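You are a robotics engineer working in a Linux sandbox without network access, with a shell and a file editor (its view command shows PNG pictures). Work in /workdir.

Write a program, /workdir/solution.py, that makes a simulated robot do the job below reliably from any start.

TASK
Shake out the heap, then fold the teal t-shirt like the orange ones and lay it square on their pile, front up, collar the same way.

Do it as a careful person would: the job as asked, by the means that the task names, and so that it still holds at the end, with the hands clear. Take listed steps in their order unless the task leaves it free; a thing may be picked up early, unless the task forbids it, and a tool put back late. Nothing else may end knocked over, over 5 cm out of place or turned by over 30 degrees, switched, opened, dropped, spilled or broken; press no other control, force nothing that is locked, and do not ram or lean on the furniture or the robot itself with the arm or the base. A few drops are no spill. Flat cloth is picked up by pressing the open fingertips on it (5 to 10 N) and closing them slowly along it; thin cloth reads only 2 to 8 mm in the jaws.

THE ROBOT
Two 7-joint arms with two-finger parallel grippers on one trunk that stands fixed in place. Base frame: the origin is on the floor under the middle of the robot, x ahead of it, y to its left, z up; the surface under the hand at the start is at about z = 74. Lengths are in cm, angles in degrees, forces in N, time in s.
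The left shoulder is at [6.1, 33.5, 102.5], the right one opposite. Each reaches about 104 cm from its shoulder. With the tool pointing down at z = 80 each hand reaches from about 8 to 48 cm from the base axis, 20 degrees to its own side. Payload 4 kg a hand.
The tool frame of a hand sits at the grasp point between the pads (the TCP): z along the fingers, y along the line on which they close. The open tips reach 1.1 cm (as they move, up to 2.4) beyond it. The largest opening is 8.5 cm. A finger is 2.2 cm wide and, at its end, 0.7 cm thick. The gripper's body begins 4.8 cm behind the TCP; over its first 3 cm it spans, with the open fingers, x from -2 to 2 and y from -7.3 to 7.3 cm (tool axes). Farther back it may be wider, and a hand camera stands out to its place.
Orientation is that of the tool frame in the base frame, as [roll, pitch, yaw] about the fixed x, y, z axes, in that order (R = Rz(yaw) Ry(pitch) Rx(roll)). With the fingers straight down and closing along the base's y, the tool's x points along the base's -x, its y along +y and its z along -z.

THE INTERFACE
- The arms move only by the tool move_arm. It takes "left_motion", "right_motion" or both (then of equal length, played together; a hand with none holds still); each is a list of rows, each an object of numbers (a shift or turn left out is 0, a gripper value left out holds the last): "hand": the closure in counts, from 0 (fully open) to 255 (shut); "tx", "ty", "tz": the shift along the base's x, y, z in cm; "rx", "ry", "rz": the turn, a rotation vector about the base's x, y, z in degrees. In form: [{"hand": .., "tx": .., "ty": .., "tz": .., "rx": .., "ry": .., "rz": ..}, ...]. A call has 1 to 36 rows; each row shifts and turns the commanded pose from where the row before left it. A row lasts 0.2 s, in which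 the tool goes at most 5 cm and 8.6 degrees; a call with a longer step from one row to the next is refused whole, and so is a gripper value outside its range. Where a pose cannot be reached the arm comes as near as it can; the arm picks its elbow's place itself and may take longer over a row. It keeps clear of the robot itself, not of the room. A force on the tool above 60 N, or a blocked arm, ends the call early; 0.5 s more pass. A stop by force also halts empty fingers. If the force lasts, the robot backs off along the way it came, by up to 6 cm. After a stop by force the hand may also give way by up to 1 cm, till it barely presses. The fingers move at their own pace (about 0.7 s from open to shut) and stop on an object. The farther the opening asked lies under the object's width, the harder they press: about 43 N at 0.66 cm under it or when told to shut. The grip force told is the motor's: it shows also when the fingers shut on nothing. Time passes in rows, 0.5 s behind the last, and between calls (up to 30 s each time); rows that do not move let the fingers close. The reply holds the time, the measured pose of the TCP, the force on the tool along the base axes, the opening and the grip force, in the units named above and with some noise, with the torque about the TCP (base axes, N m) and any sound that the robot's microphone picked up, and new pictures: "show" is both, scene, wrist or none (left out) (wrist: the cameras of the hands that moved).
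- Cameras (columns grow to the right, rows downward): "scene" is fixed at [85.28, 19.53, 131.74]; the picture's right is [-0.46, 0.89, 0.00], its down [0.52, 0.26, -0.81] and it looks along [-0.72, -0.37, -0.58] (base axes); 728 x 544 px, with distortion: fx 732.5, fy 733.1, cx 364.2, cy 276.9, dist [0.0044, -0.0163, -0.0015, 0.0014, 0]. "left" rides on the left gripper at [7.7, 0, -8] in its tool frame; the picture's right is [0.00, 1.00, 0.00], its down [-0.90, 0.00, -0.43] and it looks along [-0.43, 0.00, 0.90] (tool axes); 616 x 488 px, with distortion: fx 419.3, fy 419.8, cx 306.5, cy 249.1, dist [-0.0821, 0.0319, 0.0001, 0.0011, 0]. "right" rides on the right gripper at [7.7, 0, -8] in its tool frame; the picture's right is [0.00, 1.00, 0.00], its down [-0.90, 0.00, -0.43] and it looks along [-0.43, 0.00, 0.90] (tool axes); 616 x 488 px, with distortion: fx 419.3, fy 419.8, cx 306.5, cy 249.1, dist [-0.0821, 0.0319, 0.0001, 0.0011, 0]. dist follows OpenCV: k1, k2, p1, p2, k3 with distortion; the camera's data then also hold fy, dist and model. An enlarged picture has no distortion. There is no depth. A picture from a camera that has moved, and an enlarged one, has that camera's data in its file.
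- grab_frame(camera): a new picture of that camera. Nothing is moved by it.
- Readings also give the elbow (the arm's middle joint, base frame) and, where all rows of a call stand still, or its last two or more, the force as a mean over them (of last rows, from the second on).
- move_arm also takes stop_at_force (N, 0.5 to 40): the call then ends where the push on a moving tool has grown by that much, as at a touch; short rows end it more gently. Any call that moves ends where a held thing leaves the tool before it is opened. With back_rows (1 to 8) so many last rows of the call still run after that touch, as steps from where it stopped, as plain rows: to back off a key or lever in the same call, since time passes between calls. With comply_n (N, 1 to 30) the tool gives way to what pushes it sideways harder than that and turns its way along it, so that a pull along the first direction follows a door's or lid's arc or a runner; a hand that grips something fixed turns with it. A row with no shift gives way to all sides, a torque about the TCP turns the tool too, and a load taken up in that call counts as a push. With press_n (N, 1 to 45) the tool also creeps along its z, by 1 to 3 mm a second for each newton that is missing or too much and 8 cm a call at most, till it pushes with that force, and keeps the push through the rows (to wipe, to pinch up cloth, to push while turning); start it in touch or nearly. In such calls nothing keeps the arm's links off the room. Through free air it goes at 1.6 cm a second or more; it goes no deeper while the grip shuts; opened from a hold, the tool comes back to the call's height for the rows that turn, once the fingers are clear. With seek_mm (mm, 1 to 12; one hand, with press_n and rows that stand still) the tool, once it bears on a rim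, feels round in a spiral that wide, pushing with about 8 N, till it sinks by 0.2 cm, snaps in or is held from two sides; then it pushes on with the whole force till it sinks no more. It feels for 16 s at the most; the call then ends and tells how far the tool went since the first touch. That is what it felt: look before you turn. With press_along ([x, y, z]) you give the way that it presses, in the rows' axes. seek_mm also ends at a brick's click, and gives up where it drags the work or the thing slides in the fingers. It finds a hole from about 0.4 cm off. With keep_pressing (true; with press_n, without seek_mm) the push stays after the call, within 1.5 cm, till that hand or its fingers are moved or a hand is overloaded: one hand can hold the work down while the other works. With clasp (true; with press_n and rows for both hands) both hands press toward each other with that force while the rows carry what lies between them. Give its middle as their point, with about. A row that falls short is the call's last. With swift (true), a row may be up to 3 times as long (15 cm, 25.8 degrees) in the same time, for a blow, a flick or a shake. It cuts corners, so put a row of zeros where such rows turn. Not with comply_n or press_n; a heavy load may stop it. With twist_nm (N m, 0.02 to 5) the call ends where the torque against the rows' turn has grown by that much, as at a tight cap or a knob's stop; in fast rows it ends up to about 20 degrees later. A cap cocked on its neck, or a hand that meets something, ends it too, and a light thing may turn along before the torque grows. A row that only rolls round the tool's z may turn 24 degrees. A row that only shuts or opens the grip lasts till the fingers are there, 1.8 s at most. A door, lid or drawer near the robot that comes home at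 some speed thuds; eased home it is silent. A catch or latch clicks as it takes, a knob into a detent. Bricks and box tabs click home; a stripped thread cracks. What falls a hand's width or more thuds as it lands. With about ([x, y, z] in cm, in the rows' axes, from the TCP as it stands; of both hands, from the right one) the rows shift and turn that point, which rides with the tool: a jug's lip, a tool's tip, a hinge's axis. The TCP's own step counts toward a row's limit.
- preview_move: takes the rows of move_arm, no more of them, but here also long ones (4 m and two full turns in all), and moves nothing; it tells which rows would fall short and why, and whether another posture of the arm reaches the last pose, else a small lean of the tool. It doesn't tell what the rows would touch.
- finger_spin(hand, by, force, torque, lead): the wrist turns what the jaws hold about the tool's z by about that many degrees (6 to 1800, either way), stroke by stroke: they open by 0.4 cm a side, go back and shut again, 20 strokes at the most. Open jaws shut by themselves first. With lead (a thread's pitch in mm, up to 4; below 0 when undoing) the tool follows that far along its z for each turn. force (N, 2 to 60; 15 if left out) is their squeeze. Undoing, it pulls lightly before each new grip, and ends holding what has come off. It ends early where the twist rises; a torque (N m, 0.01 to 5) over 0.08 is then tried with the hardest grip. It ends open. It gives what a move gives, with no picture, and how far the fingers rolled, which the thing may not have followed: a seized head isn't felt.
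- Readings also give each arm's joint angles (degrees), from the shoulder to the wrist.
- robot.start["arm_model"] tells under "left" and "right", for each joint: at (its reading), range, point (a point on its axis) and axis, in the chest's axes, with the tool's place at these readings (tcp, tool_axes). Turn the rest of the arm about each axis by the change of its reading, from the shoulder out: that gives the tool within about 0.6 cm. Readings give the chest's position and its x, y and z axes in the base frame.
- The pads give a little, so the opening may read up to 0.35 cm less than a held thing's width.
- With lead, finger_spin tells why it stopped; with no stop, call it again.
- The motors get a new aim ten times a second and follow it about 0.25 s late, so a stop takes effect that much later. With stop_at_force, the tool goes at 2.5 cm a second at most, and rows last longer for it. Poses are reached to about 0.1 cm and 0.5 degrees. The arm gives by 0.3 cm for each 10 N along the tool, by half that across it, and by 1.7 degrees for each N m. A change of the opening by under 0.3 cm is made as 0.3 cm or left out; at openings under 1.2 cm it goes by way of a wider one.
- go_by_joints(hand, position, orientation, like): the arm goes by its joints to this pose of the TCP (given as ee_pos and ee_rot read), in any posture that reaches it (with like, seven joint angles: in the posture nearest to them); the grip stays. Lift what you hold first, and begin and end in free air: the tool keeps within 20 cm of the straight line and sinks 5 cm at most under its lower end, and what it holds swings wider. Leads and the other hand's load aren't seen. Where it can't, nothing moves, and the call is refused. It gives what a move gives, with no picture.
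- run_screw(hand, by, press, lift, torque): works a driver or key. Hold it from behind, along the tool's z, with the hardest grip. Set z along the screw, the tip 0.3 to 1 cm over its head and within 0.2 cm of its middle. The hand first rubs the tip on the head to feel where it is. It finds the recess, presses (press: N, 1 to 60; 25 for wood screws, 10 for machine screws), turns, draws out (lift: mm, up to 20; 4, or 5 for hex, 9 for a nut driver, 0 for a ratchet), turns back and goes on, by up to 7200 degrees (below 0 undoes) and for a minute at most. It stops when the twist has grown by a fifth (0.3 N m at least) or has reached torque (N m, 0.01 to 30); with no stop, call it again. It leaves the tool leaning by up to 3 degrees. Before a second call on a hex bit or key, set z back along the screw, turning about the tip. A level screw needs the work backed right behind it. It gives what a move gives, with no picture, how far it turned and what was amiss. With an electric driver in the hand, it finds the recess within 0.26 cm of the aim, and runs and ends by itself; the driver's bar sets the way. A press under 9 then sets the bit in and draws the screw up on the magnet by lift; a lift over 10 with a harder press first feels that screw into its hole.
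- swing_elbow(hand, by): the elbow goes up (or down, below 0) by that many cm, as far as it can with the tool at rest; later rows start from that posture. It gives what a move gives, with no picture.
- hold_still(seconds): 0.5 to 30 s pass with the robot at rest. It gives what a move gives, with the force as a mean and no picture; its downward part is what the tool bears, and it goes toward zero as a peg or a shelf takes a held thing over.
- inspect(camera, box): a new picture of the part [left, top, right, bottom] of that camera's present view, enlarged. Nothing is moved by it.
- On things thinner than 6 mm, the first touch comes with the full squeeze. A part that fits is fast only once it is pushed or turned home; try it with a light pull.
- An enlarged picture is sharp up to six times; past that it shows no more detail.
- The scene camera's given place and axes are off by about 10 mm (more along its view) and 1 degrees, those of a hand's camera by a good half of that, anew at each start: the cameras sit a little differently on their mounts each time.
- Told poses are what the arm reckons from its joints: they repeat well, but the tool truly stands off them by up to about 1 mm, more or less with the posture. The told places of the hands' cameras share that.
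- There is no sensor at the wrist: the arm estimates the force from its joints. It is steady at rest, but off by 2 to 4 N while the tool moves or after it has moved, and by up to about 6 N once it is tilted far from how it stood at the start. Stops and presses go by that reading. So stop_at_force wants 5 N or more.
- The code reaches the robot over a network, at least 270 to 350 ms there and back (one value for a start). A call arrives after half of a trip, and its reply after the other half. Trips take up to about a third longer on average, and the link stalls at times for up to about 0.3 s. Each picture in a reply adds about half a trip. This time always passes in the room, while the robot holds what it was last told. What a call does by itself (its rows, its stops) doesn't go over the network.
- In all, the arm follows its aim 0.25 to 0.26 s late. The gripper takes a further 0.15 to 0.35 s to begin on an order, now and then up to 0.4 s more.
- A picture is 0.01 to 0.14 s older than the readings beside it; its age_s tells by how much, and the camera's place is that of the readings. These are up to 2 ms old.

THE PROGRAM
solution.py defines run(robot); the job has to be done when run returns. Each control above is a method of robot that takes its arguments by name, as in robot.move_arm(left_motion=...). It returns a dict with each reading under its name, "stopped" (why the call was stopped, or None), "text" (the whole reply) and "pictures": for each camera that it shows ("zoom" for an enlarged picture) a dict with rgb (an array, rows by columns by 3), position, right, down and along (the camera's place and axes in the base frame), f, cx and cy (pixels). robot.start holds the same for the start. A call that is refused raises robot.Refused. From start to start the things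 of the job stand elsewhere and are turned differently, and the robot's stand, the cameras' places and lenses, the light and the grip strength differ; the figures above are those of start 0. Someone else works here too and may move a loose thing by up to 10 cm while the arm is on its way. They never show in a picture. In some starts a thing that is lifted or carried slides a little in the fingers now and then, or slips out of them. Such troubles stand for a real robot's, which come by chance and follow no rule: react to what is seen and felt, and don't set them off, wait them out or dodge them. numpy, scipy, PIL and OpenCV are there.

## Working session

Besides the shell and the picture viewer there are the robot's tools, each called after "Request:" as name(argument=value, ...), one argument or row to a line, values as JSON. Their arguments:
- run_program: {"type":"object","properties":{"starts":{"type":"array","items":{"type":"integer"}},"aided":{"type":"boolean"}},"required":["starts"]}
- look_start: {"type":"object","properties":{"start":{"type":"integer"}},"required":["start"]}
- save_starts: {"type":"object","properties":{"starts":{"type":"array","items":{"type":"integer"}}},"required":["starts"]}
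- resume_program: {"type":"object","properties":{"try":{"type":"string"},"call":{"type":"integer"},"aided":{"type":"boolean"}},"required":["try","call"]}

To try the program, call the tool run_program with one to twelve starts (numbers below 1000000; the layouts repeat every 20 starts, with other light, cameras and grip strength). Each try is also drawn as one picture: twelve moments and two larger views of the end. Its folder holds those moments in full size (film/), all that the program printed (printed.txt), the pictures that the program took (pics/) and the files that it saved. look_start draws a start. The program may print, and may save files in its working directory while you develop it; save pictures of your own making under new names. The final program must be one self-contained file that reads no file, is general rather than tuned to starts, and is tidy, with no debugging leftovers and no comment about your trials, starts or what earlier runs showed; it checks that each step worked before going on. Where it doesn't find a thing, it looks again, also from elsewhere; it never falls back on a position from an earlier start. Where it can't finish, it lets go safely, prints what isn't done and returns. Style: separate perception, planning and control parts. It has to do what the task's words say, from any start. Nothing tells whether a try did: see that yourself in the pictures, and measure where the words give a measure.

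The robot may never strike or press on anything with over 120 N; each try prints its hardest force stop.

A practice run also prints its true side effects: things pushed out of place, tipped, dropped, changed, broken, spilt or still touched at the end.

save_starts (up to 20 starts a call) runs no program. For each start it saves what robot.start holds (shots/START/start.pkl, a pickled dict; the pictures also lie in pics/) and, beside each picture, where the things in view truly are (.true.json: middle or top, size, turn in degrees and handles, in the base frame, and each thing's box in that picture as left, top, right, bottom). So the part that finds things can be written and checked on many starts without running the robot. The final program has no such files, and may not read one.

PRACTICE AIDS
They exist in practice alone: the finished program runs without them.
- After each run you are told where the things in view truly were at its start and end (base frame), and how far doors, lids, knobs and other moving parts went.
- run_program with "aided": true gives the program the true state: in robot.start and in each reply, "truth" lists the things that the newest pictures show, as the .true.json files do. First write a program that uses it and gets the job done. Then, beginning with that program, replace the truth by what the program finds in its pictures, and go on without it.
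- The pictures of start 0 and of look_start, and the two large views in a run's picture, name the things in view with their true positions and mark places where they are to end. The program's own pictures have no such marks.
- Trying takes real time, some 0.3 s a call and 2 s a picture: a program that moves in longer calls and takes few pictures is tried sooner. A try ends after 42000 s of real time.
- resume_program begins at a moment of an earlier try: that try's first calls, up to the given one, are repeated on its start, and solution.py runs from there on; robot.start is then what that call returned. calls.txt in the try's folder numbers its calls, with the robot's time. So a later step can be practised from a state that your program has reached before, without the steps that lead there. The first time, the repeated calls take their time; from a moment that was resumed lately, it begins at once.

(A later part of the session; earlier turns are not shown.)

View /workdir/dev/v.png

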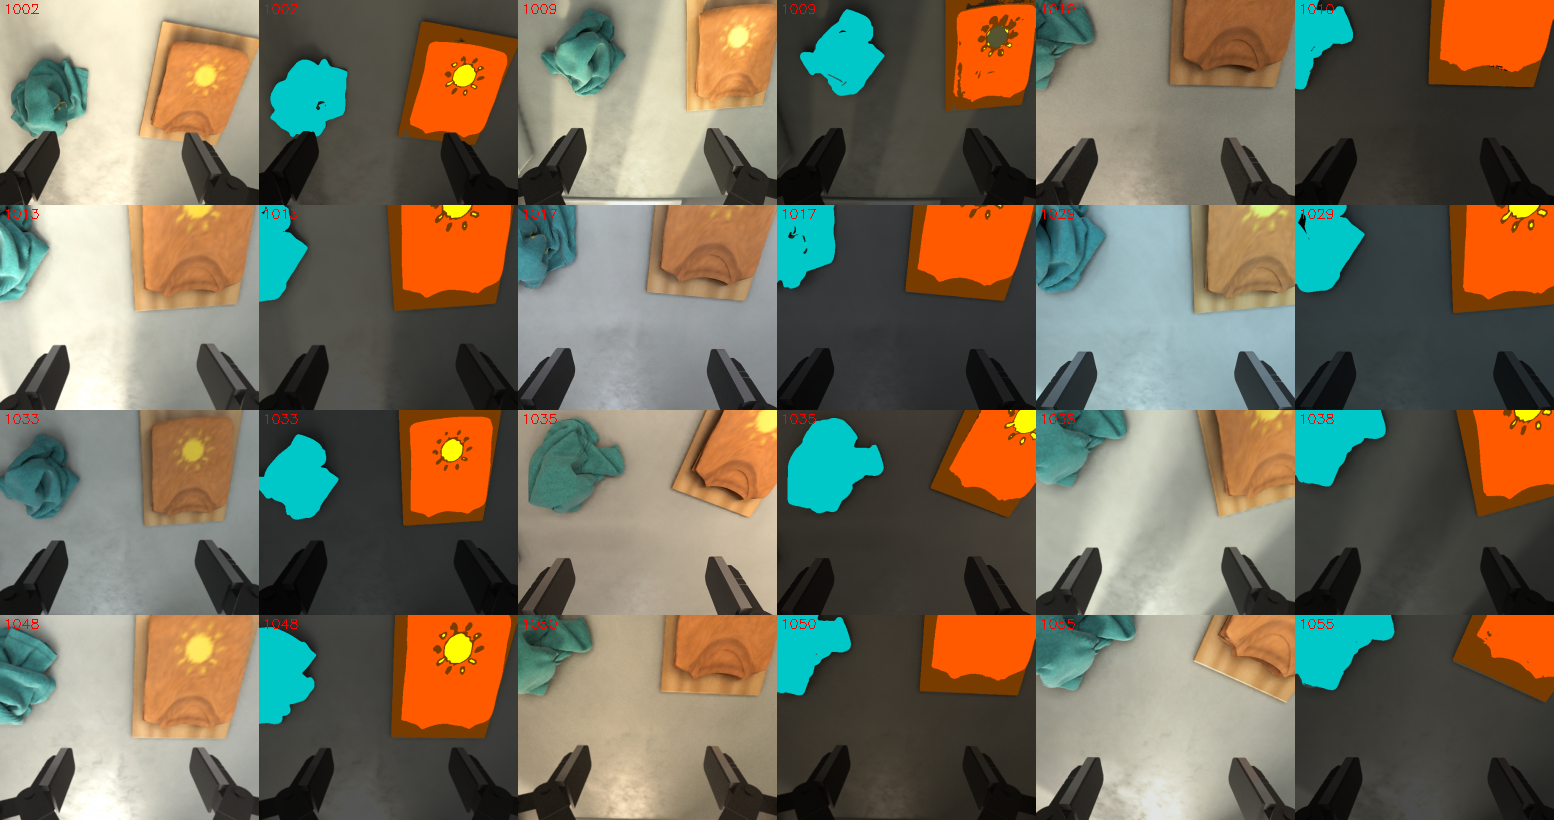

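```bash
cd /workdir && ls && ls dev src && wc -l src/* && cat dev/build.sh dev/xb.sh && cat src/a_head.py
```

```text
__pycache__
dev
pics
runs
shots
solution.py
src
start0
dev:
allflow.sh
allflow.txt
base.py
build.sh
calib.py
common.py
e1.py
e2.py
e3.py
fix004.pkl
flow.py
k1.py
kin.py
layouts.py
lib.py
lib2.py
looks.py
m0.png
m1.png
m2.png
m3.png
mkset.py
mock.py
mont.py
mounts004.pkl
old
pics.py
samples.pkl
states.pkl
sumry.sh
t_arm.py
t_collar.py
t_colour.py
t_elbow.py
t_final.py
t_fit.py
t_flank.py
t_flat.py
t_hold.py
t_ik.py
t_ik2.py
t_lays.py
t_per.py
t_pinch.py
t_place.py
t_plan.py
t_post.py
t_reach.py
t_room.py
t_top.py
t_top2.py
t_tub.py
t_zoom.py
tail.py
v.png
v1.png
variant.py
vis.py
why.py
x1.py
x2.py
xb.sh
xbase.py
xtest.py

src:
a_head.py
b_perception.py
c_arms.py
d_handlings.py
e_control.py
f_task.py
   88 src/a_head.py
  567 src/b_perception.py
  246 src/c_arms.py
  187 src/d_handlings.py
  169 src/e_control.py
  235 src/f_task.py
 1492 total
#!/bin/bash
# usage: build.sh [dev]
cd /workdir
if [ "$1" = dev ]; then cat src/[a-y]_*.py dev/tail.py dev/variant.py > solution.py; else cat src/[a-y]_*.py > solution.py; fi
python -m py_compile solution.py && wc -l solution.py
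#!/bin/bash
cd /workdir; cat src/[a-y]_*.py dev/tail.py dev/xbase.py $1 > solution.py; echo '
def run(robot):
    try: experiment(robot)
    finally: print(" " * 3000)' >> solution.py; python -m py_compile solution.py
"""Shake out a heaped t-shirt, fold it like the ones on the pile and lay it on them.

The shirt is hung up and shaken, spread face down, folded at both sides and then
in half, and carried to the pile. Each step is chosen from fresh pictures of the
two hand cameras, so a step that went wrong is seen and done again.
Lengths are in cm and angles in degrees, in the robot's base frame.
"""
from contextlib import suppress
from dataclasses import dataclass, replace
from itertools import islice, permutations, product

import cv2
import numpy as np
from scipy.optimize import least_squares
from scipy.spatial import cKDTree
from scipy.spatial.transform import Rotation

SIDES = ("left", "right")
OUTWARD = {"left": 1.0, "right": -1.0}
TABLE_Z = 74.0


# ----------------------------------------------------------------------------
# Plane geometry
# ----------------------------------------------------------------------------

def unit(v):
    v = np.asarray(v, float)
    return v / (np.linalg.norm(v, axis=-1, keepdims=True) + 1e-9)


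def heading(v):
    return float(np.degrees(np.arctan2(v[1], v[0])))


def direction(angle):
    return np.array([np.cos(np.radians(angle)), np.sin(np.radians(angle))])


def leftward(v):
    """The vector(s) turned a quarter turn counter-clockwise."""
    v = np.asarray(v, float)
    return np.stack([-v[..., 1], v[..., 0]], axis=-1)


def wrap(angle, half=180.0):
    return (angle + half) % (2 * half) - half


def distance(a, b):
    return np.linalg.norm(np.asarray(a, float) - b, axis=-1)


@dataclass
class Frame:
    """A place and a heading on the table."""
    origin: np.ndarray
    angle: float

    @property
    def axes(self):
        ahead = direction(self.angle)
        return np.array([ahead, leftward(ahead)])

    def to_world(self, points):
        return self.origin + np.asarray(points, float) @ self.axes

    def to_local(self, points):
        return (np.asarray(points, float) - self.origin) @ self.axes.T


def resample(polygon, step):
    """Evenly spaced points round a closed polygon, with their outward normals."""
    ring = np.vstack([polygon, polygon[:1]]).astype(float)
    if cv2.contourArea(ring.astype(np.float32), oriented=True) < 0:
        ring = ring[::-1]
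    along = np.r_[0, np.cumsum(distance(ring[1:], ring[:-1]))]

    def at(s):
        return np.column_stack([np.interp(s % along[-1], along, ring[:, k]) for k in (0, 1)])

    s = np.linspace(0, along[-1], max(8, round(along[-1] / step)), endpoint=False)
    return at(s), -leftward(unit(at(s + 0.6) - at(s - 0.6)))


def rectangle(length, width):
    return np.array([[1, 1], [-1, 1], [-1, -1], [1, -1]]) * [length / 2, width / 2]
```

```bash
cd /workdir && cat src/b_perception.py
```

```text
# ----------------------------------------------------------------------------
# Perception: cameras
# ----------------------------------------------------------------------------

CELL = 0.2
MAP_ORIGIN = np.array([10.0, -70.0])
MAP_SHAPE = (500, 750)
MAP_POINTS = MAP_ORIGIN + CELL * np.indices(MAP_SHAPE, np.float32).transpose(1, 2, 0)


def camera_axes(picture):
    return np.column_stack([picture["right"], picture["down"], picture["along"]])


def project(picture, points):
    """Pixel column and row of points in a picture; far off it for points out of view."""
    local = (points - picture["position"]).astype(np.float32) @ camera_axes(picture).astype(np.float32)
    depth = np.maximum(local[..., 2], 0.01)
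    x, y = local[..., 0] / depth, local[..., 1] / depth
    r2 = np.minimum(x * x + y * y, 2.0)
    k1, k2, p1, p2, k3 = (float(k) for k in picture["dist"])
    gain = 1 + r2 * (k1 + r2 * (k2 + r2 * k3))
    column = picture["f"] * (x * gain + 2 * p1 * x * y + p2 * (r2 + 2 * x * x)) + picture["cx"]
    row = picture["fy"] * (y * gain + p1 * (r2 + 2 * y * y) + 2 * p2 * x * y) + picture["cy"]
    return np.where(r2 < 2.0, column, -99).astype(np.float32), row.astype(np.float32)


def pixel_rays(picture, pixels):
    """Unit rays through pixels, in the camera's own axes."""
    lens = np.array([[picture["f"], 0, picture["cx"]], [0, picture["fy"], picture["cy"]], [0, 0, 1]])
    flat = cv2.undistortPoints(np.array(pixels, float).reshape(-1, 1, 2), lens, np.array(picture["dist"], float))
    return unit(np.column_stack([flat.reshape(-1, 2), np.ones(len(flat))]))


def remounted(picture, mount):
    """The picture with its camera shifted and turned by a mount correction."""
    axes = camera_axes(picture)
    turned = axes @ Rotation.from_rotvec(mount[3:], degrees=True).as_matrix()
    return dict(picture, position=picture["position"] + axes @ mount[:3],
                right=turned[:, 0], down=turned[:, 1], along=turned[:, 2])


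def finger_zone(picture):
    """The two lower corners of a hand camera's picture, where the open fingers show."""
    height, width = picture["rgb"].shape[:2]
    zone = np.zeros((height, width), np.uint8)
    corner = np.array([[0, 0.70], [0.12, 0.58], [0.33, 0.58], [0.34, 0.80], [0.27, 1], [0, 1]])
    for outline in (corner, [1, 0] + corner * [-1, 1]):
        cv2.fillPoly(zone, [np.round(outline * [width, height]).astype(np.int32)], 1)
    return zone > 0


def match_features(pictures):
    """Pairs of rays to the same spot: both pictures' indices and both rays."""
    sift = cv2.SIFT_create(900, contrastThreshold=0.008)
    found = []
    for index, picture in enumerate(pictures):
        grey = cv2.GaussianBlur(cv2.cvtColor(picture["rgb"], cv2.COLOR_RGB2GRAY), (0, 0), 0.7)
        spots, looks = sift.detectAndCompute(grey, np.uint8(~finger_zone(picture)))
        if len(spots) > 10:
            found.append((index, pixel_rays(picture, [spot.pt for spot in spots]), looks))
    pairs = []
    for n, (i, rays_i, looks_i) in enumerate(found):
        for j, rays_j, looks_j in found[:n]:
            for best, second in cv2.BFMatcher().knnMatch(looks_i, looks_j, k=2):
                if best.distance < 0.75 * second.distance:
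                    pairs.append((i, j, rays_i[best.queryIdx], rays_j[best.trainIdx]))
    return [np.array(column) for column in zip(*pairs)]


def calibrate_mounts(shots):
    """Mount corrections of both hand cameras that make rays to the same spots meet.

    Returns None if the (side, picture) shots don't agree on enough spots.
    """
    matches = match_features([picture for _, picture in shots])
    if not matches:
        return None
    i, j, rays_i, rays_j = matches

    def misses(x):
        mounts = dict(zip(SIDES, x.reshape(2, 6)))
        pictures = [remounted(picture, mounts[side]) for side, picture in shots]
        places = np.array([picture["position"] for picture in pictures])
        axes = np.array([camera_axes(picture) for picture in pictures])
        a, b = np.einsum("nij,nj->ni", axes[i], rays_i), np.einsum("nij,nj->ni", axes[j], rays_j)
        base, normal = places[j] - places[i], np.cross(a, b)
        spread = np.linalg.norm(normal, axis=1) + 1e-9
        reach = np.sum(np.cross(base, b) * normal, axis=1) / spread ** 2
        pixels = 300 * np.sum(base * normal, axis=1) / spread / (np.abs(reach) + 1)
        height = places[i, 2] + reach * a[:, 2] - TABLE_Z
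        return pixels, (spread > 0.12) & (height > -6) & (height < 16)

    x = np.zeros(12)
    for gate in (25.0, 4.0, 1.5):
        pixels, usable = misses(x)
        keep = usable & (np.abs(pixels) < gate)
        x = least_squares(lambda v: np.r_[misses(v)[0][keep], v / 1.2], x, loss="soft_l1", f_scale=gate / 4).x
    if keep.sum() < 100 or np.abs(x).max() > 3:
        return None
    return dict(zip(SIDES, x.reshape(2, 6)))


# ----------------------------------------------------------------------------
# Perception: the table seen from above
# ----------------------------------------------------------------------------

def balanced_colours(rgb):
    """Red, green and blue planes with the colour cast of the grey table taken out."""
    image = cv2.GaussianBlur(rgb, (0, 0), 0.8).astype(np.float32) + 4
    sample = image[::4, ::4].reshape(-1, 3)
    grey = sample[(sample.max(1) < 1.4 * sample.min(1)) & (sample[:, 1] > 70) & (sample.max(1) < 250)]
    if len(grey) > 200:
        cast = np.median(grey, axis=0)
        image *= cast.mean() / cast
    return image.transpose(2, 0, 1)


class Overhead:
    """Hand camera pictures of one moment, projected onto level planes."""

    def __init__(self, pictures):
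        self.pictures = list(pictures)
        self.layers = [self._classify(picture) for picture in self.pictures]
        self._maps = {}

    @staticmethod
    def _classify(picture):
        r, g, b = balanced_colours(picture["rgb"])
        layers = {
            "teal": (g > 1.3 * r) & (b < 1.22 * g) & (b > 0.72 * g) & (g > 22),
            "yellow": (g > 0.78 * r) & (g > 1.75 * b) & (r > 0.85 * g) & (g > 80),
            "orange": (r > 1.42 * g) & (r > 2.0 * b) & (r > 45),
            "warm": (r > 1.12 * g) & (r > 1.5 * b) & (r > 60),
        }
        layers["seen"] = ~finger_zone(picture) | layers["teal"] | layers["yellow"] | layers["warm"]
        layers = {name: layer.astype(np.float32) for name, layer in layers.items()}
        layers["shade"] = np.log(r + g + b)
        return layers

    def planes(self, name, height):
        """One layer of every picture, as it falls on the plane so high above the table."""
        if height not in self._maps:
            points = np.dstack([MAP_POINTS, np.full(MAP_SHAPE, TABLE_Z + height, np.float32)])
            self._maps[height] = [project(picture, points) for picture in self.pictures]
        return np.array([cv2.remap(layers[name], *pixels, cv2.INTER_LINEAR)
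                         for layers, pixels in zip(self.layers, self._maps[height])])

    def seen(self, height):
        return self.planes("seen", height) > 0.99

    def mask(self, names, height):
        """Where every camera that sees the spot finds one of these colours."""
        seen = self.seen(height)
        found = sum(self.planes(name, height) for name in names) > 0.5
        return (found | ~seen).all(axis=0) & found.any(axis=0)

    def ridges(self, height):
        """How much brighter than their surroundings thin lines on a plane are, away from the shirt."""
        seen = self.seen(height) & (self.planes("teal", height) < 0.5)
        seen = np.array([cv2.erode(np.uint8(plane), np.ones((9, 9), np.uint8)) for plane in seen])
        disc = cv2.getStructuringElement(cv2.MORPH_ELLIPSE, (11, 11))
        lines = [cv2.morphologyEx(cv2.GaussianBlur(shade, (0, 0), 1.0), cv2.MORPH_TOPHAT, disc)
                 for shade in self.planes("shade", height)]
        return (lines * seen).max(axis=0)


def cells(points):
    index = np.round((np.asarray(points) - MAP_ORIGIN) / CELL).astype(int)
    return np.clip(index[..., 0], 0, MAP_SHAPE[0] - 1), np.clip(index[..., 1], 0, MAP_SHAPE[1] - 1)


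def painted(*polygons):
    mask = np.zeros(MAP_SHAPE, np.uint8)
    for polygon in polygons:
        corners = np.round(8 * (polygon - MAP_ORIGIN)[:, ::-1] / CELL).astype(np.int32)
        cv2.fillPoly(mask, [corners], 1, shift=3)
    return mask > 0


@dataclass
class Patch:
    """The largest connected piece of a mask, with its holes filled."""
    mask: np.ndarray
    outline: np.ndarray
    normals: np.ndarray

    @classmethod
    def largest(cls, mask, least_area):
        mask = cv2.morphologyEx(np.uint8(mask), cv2.MORPH_CLOSE, np.ones((3, 3), np.uint8))
        mask = cv2.morphologyEx(mask, cv2.MORPH_OPEN, np.ones((3, 3), np.uint8))
        contours, _ = cv2.findContours(mask, cv2.RETR_EXTERNAL, cv2.CHAIN_APPROX_NONE)
        contour = max(contours, key=cv2.contourArea, default=None)
        if contour is None or cv2.contourArea(contour) * CELL ** 2 < least_area:
            return None
        polygon = MAP_ORIGIN + CELL * contour[:, 0, ::-1]
        return cls(painted(polygon), *resample(polygon, 0.4))

    @property
    def area(self):
        return self.mask.sum() * CELL ** 2

    @property
    def points(self):
        return MAP_POINTS[self.mask].astype(float)

    @property
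    def centre(self):
        return self.points.mean(axis=0)

    @property
    def innermost(self):
        depth = cv2.distanceTransform(np.uint8(self.mask), cv2.DIST_L2, 5)
        return MAP_POINTS.reshape(-1, 2)[depth.argmax()].astype(float)


def find_cloth(view, height=0.4):
    """The teal shirt; its yellow print counts as part of it."""
    teal = view.mask(["teal"], height)
    near = cv2.dilate(np.uint8(teal), np.ones((15, 15), np.uint8)) > 0
    return Patch.largest(teal | (view.mask(["teal", "yellow"], height) & near), 60)


def find_print(view, patch, height):
    """The middle of the yellow print on a patch, or None if little of it shows."""
    yellow = Patch.largest(view.mask(["yellow"], height) & patch.mask, 4)
    return None if yellow is None else yellow.centre


def find_table_edge(view):
    """x of the table's near edge: the farthest line across with the robot's dark foot before it."""
    shade, seen = view.planes("shade", 0.0), view.seen(0.0)
    rise = np.where(seen[:, 4:] & seen[:, :-4], shade[:, 4:] - shade[:, :-4], 0).max(axis=0)
    across = np.abs(MAP_POINTS[0, :, 1]) < 14
    x = MAP_POINTS[2:-2, 0, 0]
    found = x[((rise[:, across] > 0.25).mean(axis=1) > 0.75) & (x < 38)]
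    return float(found[-1]) - 0.3 if len(found) else None


@dataclass
class Box:
    """A rectangle on the table, and how high the thing on it is."""
    frame: Frame
    size: np.ndarray
    height: float = 0.0

    @classmethod
    def around(cls, points, height=0.0):
        """The smallest box round points, headed along its length."""
        centre, size, angle = cv2.minAreaRect(np.float32(points))
        return cls(Frame(np.array(centre), angle + 90 * (size[1] > size[0])), np.array(sorted(size)[::-1]), height)

    def headed(self, angle):
        """The same box with the side that is nearest to a heading as its length."""
        quarters = round(wrap(angle - self.frame.angle) / 90)
        return Box(Frame(self.frame.origin, wrap(self.frame.angle + 90 * quarters)), np.roll(self.size, quarters), self.height)

    @property
    def corners(self):
        return self.frame.to_world(rectangle(*self.size))

    def gap(self, xy, height=0.0):
        """Distance of points from the box; below zero inside it."""
        level = np.abs(self.frame.to_local(xy)) - self.size / 2
        beyond = np.dstack(np.broadcast_arrays(level[..., 0], level[..., 1], height - self.height))
        gaps = np.linalg.norm(np.maximum(beyond, 0), axis=-1) + np.minimum(beyond.max(axis=-1), 0)
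        return gaps.reshape(level.shape[:-1])


TUB_SIZE, TUB_HEIGHT = np.array([32.0, 20.0]), 8.5


def find_tub(view):
    """The tub, from the straight parts of its bright rim; None if no rim is found."""
    ridges = np.clip(view.ridges(TUB_HEIGHT) / 0.05 - 0.3, 0, 1)
    ridges = cv2.GaussianBlur(ridges, (0, 0), 1.5)
    rim = resample(rectangle(*(TUB_SIZE - 0.8)), 1.2)[0]
    rim = rim[distance(np.abs(rim), np.abs(rim).max(axis=0)) > 3]
    centres = np.stack(np.meshgrid(np.arange(40, 86, 0.6), np.arange(-58, -14, 0.6)), axis=-1).reshape(-1, 2)
    best, place = 0.0, None
    for angle in np.arange(-60, 61, 2.0):
        score = ridges[cells(centres[:, None] + Frame(np.zeros(2), angle).to_world(rim))].mean(axis=1)
        if score.max() > best:
            best, place = score.max(), Frame(centres[score.argmax()], angle)
    return Box(place, TUB_SIZE, TUB_HEIGHT) if best > 0.3 else None


PILE_HEIGHT, BOARD_HEIGHT = 4.8, 0.9
FOLDED_SIZE, FOLDED_HEIGHT = np.array([22.9, 18.9]), 2.0


def find_coloured(view, colour, height):
    """What shows of the board ("warm") or the pile ("orange") on the plane of its top."""
    return Patch.largest(view.mask([colour, "yellow"], height) & (MAP_POINTS[..., 0] > 15), 80)


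def folded_shirt(view, patch, height):
    """Box of a folded shirt, headed from its print to its collar; None if no print shows."""
    box, sun = Box.around(patch.outline, height), find_print(view, patch, height)
    return None if sun is None else box.headed(heading(box.frame.origin - sun))


def find_pile(view):
    """The top shirt of the orange pile; None if not all of it shows."""
    top = find_coloured(view, "orange", PILE_HEIGHT - 0.8)
    pile = top and folded_shirt(view, top, PILE_HEIGHT)
    return replace(pile, size=FOLDED_SIZE) if pile and np.abs(pile.size - FOLDED_SIZE).max() < 2.5 else None


def sticking_out(cloth, box):
    """How far any part reaches beyond the straight run of the packet's two sides and its fold."""
    outline, normals = box.frame.to_local(cloth.outline), cloth.normals @ box.frame.axes.T
    return max((outline @ way).max() - np.median((outline @ way)[normals @ way > 0.8]) for way in ([0, 1], [0, -1], [-1, 0]))


def lies_square_on(pile, view):
    """Whether the teal shirt covers the pile neatly and edge to edge, print up and in the middle, collar the same way."""
    height = pile.height + FOLDED_HEIGHT
    cloth = find_cloth(view, height)
    shirt = cloth and folded_shirt(view, cloth, height)
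    if not shirt or abs(wrap(shirt.frame.angle - pile.frame.angle)) > 8 or cloth.area < 0.84 * shirt.size.prod():
        return False
    outline = pile.frame.to_local(cloth.outline)
    overhang = np.array([outline.max(axis=0), -outline.min(axis=0)]) - pile.size / 2
    uncovered = view.mask(["orange"], pile.height - 0.8) & (shirt.gap(MAP_POINTS) > 2.5)
    off_middle = shirt.frame.to_local(find_print(view, cloth, height))[1]
    return (np.abs(overhang).max() < 2.0 and np.abs(shirt.size - pile.size).max() < 2.2 and abs(off_middle) < 1.25
            and sticking_out(cloth, shirt) < 1.35 and Patch.largest(uncovered, 15) is None)


class Room:
    """What stands round the work place, as last seen."""

    def __init__(self):
        self.table_edge = None
        self.things = {}

    def update(self, view):
        tub = find_tub(view)
        if tub:
            self.things["tub"] = tub
        for colour, height in (("warm", BOARD_HEIGHT), ("orange", PILE_HEIGHT)):
            patch, known = find_coloured(view, colour, height), self.things.get(colour)
            if patch and (known is None or np.mean(known.gap(patch.outline) > 1.2) > 0.1):
                self.things[colour] = Box.around(patch.outline, height)

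    @property
    def wall(self):
        """The y that the table surely reaches to on the right."""
        return min(-43.0, self.things["tub"].corners[:, 1].min()) if "tub" in self.things else -43.0

    def clearance(self, balls, without=()):
        """Free room round each ball (x, y, height above the table, radius)."""
        gaps = [box.gap(balls[..., :2], balls[..., 2]) for name, box in self.things.items() if name not in without]
        return np.min([*gaps, balls[..., 1] - self.wall], axis=0) - balls[..., 3]


# ----------------------------------------------------------------------------
# Perception: the shirt's shape
# ----------------------------------------------------------------------------

# The flat shirt in its own frame: from the collar's tips down to the hem, and sideways.
SHIRT_LENGTH, HALF_WIDTH = 43.4, 15.9
TOP_EDGE = np.array([[1.7, 0], [1.3, 3.2], [0, 5.4], [1.2, 6.6], [4.6, 13.1], [10.5, 24.7]])
HALF_OUTLINE = np.array([*TOP_EDGE, [19.6, 20.4], [18.6, HALF_WIDTH], [SHIRT_LENGTH, HALF_WIDTH]])
SHIRT_OUTLINE = np.vstack([HALF_OUTLINE, HALF_OUTLINE[:0:-1] * [1, -1]])
SHIRT_POINTS, SHIRT_NORMALS = resample(SHIRT_OUTLINE, 0.8)
TELLING = np.where(SHIRT_POINTS[:, 0] < 4.6, 1.6, 1.0)
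ON_BODY = (np.abs(SHIRT_POINTS[:, 1]) < 13.1) | (SHIRT_POINTS[:, 0] > 22)
CUFF = np.array([13.5, 23.3])
SEAM_END = np.array([SHIRT_LENGTH - 2.5, HALF_WIDTH])
FLANKS = (1, -1)
OPEN_AREA = 1050.0      # a shirt that covers less is doubled over


def mirrored(point, flank):
    """A point of the shirt on its flank +1 or -1."""
    return np.asarray(point, float) * [1, flank]


def on_top_edge(sideways):
    return np.array([np.interp(abs(sideways), TOP_EDGE[:, 1], TOP_EDGE[:, 0]), sideways])


def edge_point(cloth, near, outward, span):
    """Where the line through a point leaves the cloth, if within span of that point."""
    line = near + np.arange(span, -span, -0.1)[:, None] * direction(outward)
    inside = cloth.mask[cells(line)]
    return None if inside[0] or not inside.any() else line[inside.argmax()]


def edge_points(cloth, frame, spots, outward, span):
    """The edge points near spots of a frame, along a heading in that frame; None unless all are there."""
    edges = [edge_point(cloth, near, frame.angle + outward, span) for near in frame.to_world(spots)]
    return None if any(edge is None for edge in edges) else np.array(edges)


def tip_at(cloth, point):
    """The nearest point of the cloth's outline and the heading in which it sticks out."""
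    tip, points = cloth.outline[distance(cloth.outline, point).argmin()], cloth.points
    return tip, heading(tip - points[distance(points, tip) < 4].mean(axis=0))


def find_tips(cloth, used):
    """Points that stick out of the cloth, with their headings; those far out and far from used spots first."""
    fresh = np.min([np.full(len(cloth.outline), 15.0), *(distance(cloth.outline, spot) for spot in used)], axis=0)
    tips = []
    for tip in cloth.outline[np.argsort(-distance(cloth.outline, cloth.centre) - fresh)]:
        if all(distance(tip, other) > 6 for other, _ in tips):
            tips.append(tip_at(cloth, tip))
    return tips


def find_ends(cloth):
    """The two tips of the cloth that lie farthest apart."""
    apart = distance(cloth.outline[:, None], cloth.outline)
    return [tip_at(cloth, cloth.outline[index]) for index in np.unravel_index(apart.argmax(), apart.shape)]


@dataclass
class Hold:
    """Two points of the top edge or of the hem, from which the shirt will hang open."""
    spots: np.ndarray       # in the shirt's own frame
    edges: np.ndarray       # on the table
    outward: float          # heading out of the cloth there

    @property
    def sense(self):
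        """+1 at the hem, -1 at the top edge."""
        return np.sign(self.spots[0, 0] - SHIRT_LENGTH / 2)


class ShirtFit:
    """The flat shirt's outline laid over the part of the cloth's outline that it matches."""

    def __init__(self, cloth, frame, folded_flank=0):
        self.cloth, self.frame = cloth, frame
        self.tree = cKDTree(np.hstack([cloth.outline, 1.5 * cloth.normals]))
        self.unfolded = folded_flank * SHIRT_POINTS[:, 1] < 7
        for reach in (3.0, 2.0, 1.4, 1.0, 0.8, 0.8):
            self.frame = self._aligned(self.frame, TELLING * self.unfolded, reach)
        self.gaps = self._nearest(self.frame)[0]
        covered = (painted(self.frame.to_world(SHIRT_OUTLINE)) & cloth.mask).sum() * CELL ** 2
        self.outside = cloth.area - covered
        self.score = 0.8 * np.exp(-(self.gaps / 1.1) ** 2) @ (TELLING * self.unfolded) + 0.04 * covered

    @classmethod
    def best(cls, cloth, folded_flank=0):
        """Try the outline at all places along the cloth's own, and keep the best."""
        tree = cKDTree(np.hstack([cloth.outline, 2.5 * cloth.normals]))
        points, normals = SHIRT_POINTS[::4], SHIRT_NORMALS[::4]
        frames = []
        for i, j in product(range(0, len(cloth.outline), 5), range(0, len(points), 2)):
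            frame = Frame(np.zeros(2), heading(cloth.normals[i]) - heading(normals[j]))
            frames.append(Frame(cloth.outline[i] - frame.to_world(points[j]), frame.angle))
        laid = np.array([np.hstack([f.to_world(points), 2.5 * normals @ f.axes]) for f in frames])
        gaps = tree.query(laid, distance_upper_bound=4.0)[0]
        starts = []
        for index in np.argsort(-np.exp(-(gaps / 2.0) ** 2) @ TELLING[::4])[:200]:
            frame = frames[index]
            if all(distance(frame.origin, f.origin) > 3 or abs(wrap(frame.angle - f.angle)) > 12 for f in starts):
                starts.append(frame)
        return max((cls(cloth, frame, folded_flank) for frame in starts[:20]), key=lambda fit: fit.score)

    def _nearest(self, frame):
        return self.tree.query(np.hstack([frame.to_world(SHIRT_POINTS), 1.5 * SHIRT_NORMALS @ frame.axes]))

    def _aligned(self, frame, weights, reach):
        gaps, index = self._nearest(frame)
        points, normals = frame.to_world(SHIRT_POINTS), self.cloth.normals[index]
        weights = weights * np.exp(-(gaps / reach) ** 2) + 1e-9
        pivot = np.average(points, axis=0, weights=weights)
        rows = np.column_stack([normals, np.sum(leftward(points - pivot) * normals, axis=1)])
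        errors = np.sum((self.cloth.outline[index] - points) * normals, axis=1)
        step = np.linalg.solve((rows.T * weights) @ rows + np.diag([0.3, 0.3, 30]), (rows.T * weights) @ errors)
        turn = Frame(pivot + step[:2], np.degrees(step[2]))
        return Frame(turn.to_world(frame.origin - pivot), wrap(frame.angle + turn.angle))

    def _shoulder(self, flank):
        """A point of the top edge near one shoulder, with cloth on both sides of it; None if there is none.

        A shirt that is doubled over may have its hem on the shoulder, so a sleeve that lies out is taken instead.
        """
        sleeve_lies_out = np.mean(self.gaps[flank * SHIRT_POINTS[:, 1] > 18] < 1.2) > 0.6
        for out in np.arange(18.0 if sleeve_lies_out and self.cloth.area < OPEN_AREA else 15.0, 8.5, -1.0):
            spots = [on_top_edge(flank * (out + more)) for more in (0, -1.5, 1.5)]
            edges = edge_points(self.cloth, self.frame, spots, 180, 6.0)
            if edges is not None and np.ptp(self.frame.to_local(edges)[:, 0]) < 3:
                return edges[0]
        return None

    def top_hold(self):
        """The hold on both shoulders, if enough of the shirt's shape shows to tell where they are."""
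        edges = [self._shoulder(flank) for flank in FLANKS]
        if self.score < 72 + max(0, self.outside - 25) or self.cloth.area < 640 or any(edge is None for edge in edges):
            return None
        return Hold(self.frame.to_local(edges), np.array(edges), self.frame.angle + 180)

    def hem_hold(self):
        """The hold on both ends of the hem, if it lies free."""
        local = self.frame.to_local(self.cloth.outline)
        left, right = (self.cloth.outline[(local @ [1, flank]).argmax()] for flank in FLANKS)
        hem, reach = Frame((left + right) / 2, heading(left - right) - 90), distance(left, right) / 2 - 1.4
        across = np.linspace([0, reach], [0, -reach], 7)
        edges = edge_points(self.cloth, hem, across, 0, 3.0)
        body = self.cloth.mask[painted(hem.to_world(rectangle(20, 2 * reach) - [11, 0]))].mean()
        beside = self.cloth.mask[painted(hem.to_world(rectangle(14, 60) - [7, 0]))].sum() * CELL ** 2 / 14
        if edges is None or not 10.9 < reach < 15.9 or body < 0.88 or beside > 2 * HALF_WIDTH + 2 or self.cloth.area < 780:
            return None
        return Hold(across[[0, -1]] + [SHIRT_LENGTH, 0], edges[[0, -1]], hem.angle)

    @property
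    def body_is_flat(self):
        """Whether collar, sides and hem are those of the shirt lying open, as far as it isn't folded."""
        return np.mean(self.gaps[ON_BODY & self.unfolded] < 1.4) > 0.92 and self.outside < 70

    def flank_edges(self, flank):
        """Edge points on the sleeve and by the hem of an open flank, or None."""
        outward = self.frame.angle + 90 * flank
        edges = [edge_point(self.cloth, self.frame.to_world(mirrored(spot, flank)), outward, span)
                 for spot, span in ((CUFF, 9.0), (SEAM_END, 2.5))]
        return None if any(edge is None for edge in edges) else np.array(edges)

    def sleeve_reach(self):
        """How far out the shorter-looking sleeve lies."""
        return min(side_edge(self.cloth, self.frame, flank)[2] for flank in FLANKS)


STATIONS = np.arange(6.5, SHIRT_LENGTH - 1, 3.5)


def side_edge(cloth, frame, flank):
    """How far out the cloth reaches on one flank, at the stations from shoulder to hem."""
    down, sideways = frame.to_local(cloth.outline).T
    return np.array([(flank * sideways[np.abs(down - station) < 1]).max(initial=0) for station in STATIONS])


@dataclass
class Strip:
    """The shirt with both flanks folded in. Its frame lies at the collar's tips, on its upper half's middle line."""
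    frame: Frame
    length: float
    widths: np.ndarray
    collar_offset: float
    hem_offset: float

    @classmethod
    def of(cls, cloth, angle):
        """Measure a strip that runs about along a heading from its collar."""
        frame, upper = Box.around(cloth.outline).frame, STATIONS < 0.65 * SHIRT_LENGTH
        frame = Frame(frame.origin, angle + wrap(frame.angle - angle, 90))
        for _ in range(3):
            frame = Frame(frame.to_world([frame.to_local(cloth.outline)[:, 0].min(), 0]), frame.angle)
            left, right = (side_edge(cloth, frame, flank) for flank in FLANKS)
            slope, offset = np.polyfit(STATIONS[upper], (left - right)[upper] / 2, 1)
            frame = Frame(frame.to_world([0, offset]), frame.angle + np.degrees(slope))
        down, sideways = frame.to_local(cloth.outline).T
        tips = [sideways[half][down[half].argmin()] for half in (sideways > 0, sideways < 0)]
        return cls(frame, np.median(down[down > down.max() - 2.5]), left + right, np.mean(tips), (left - right)[-1] / 2)

    @property
    def is_even(self):
        """Whether it is straight and about as wide as a folded shirt, with the collar in its middle."""
        excess = self.widths - FOLDED_SIZE[1]
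        return (excess.max() < 2.0 and excess[:6].min() > -2.2 and excess.min() > -4.5
                and abs(self.length - SHIRT_LENGTH) < 3 and abs(self.collar_offset) < 1.4 and abs(self.hem_offset) < 2.2)
```

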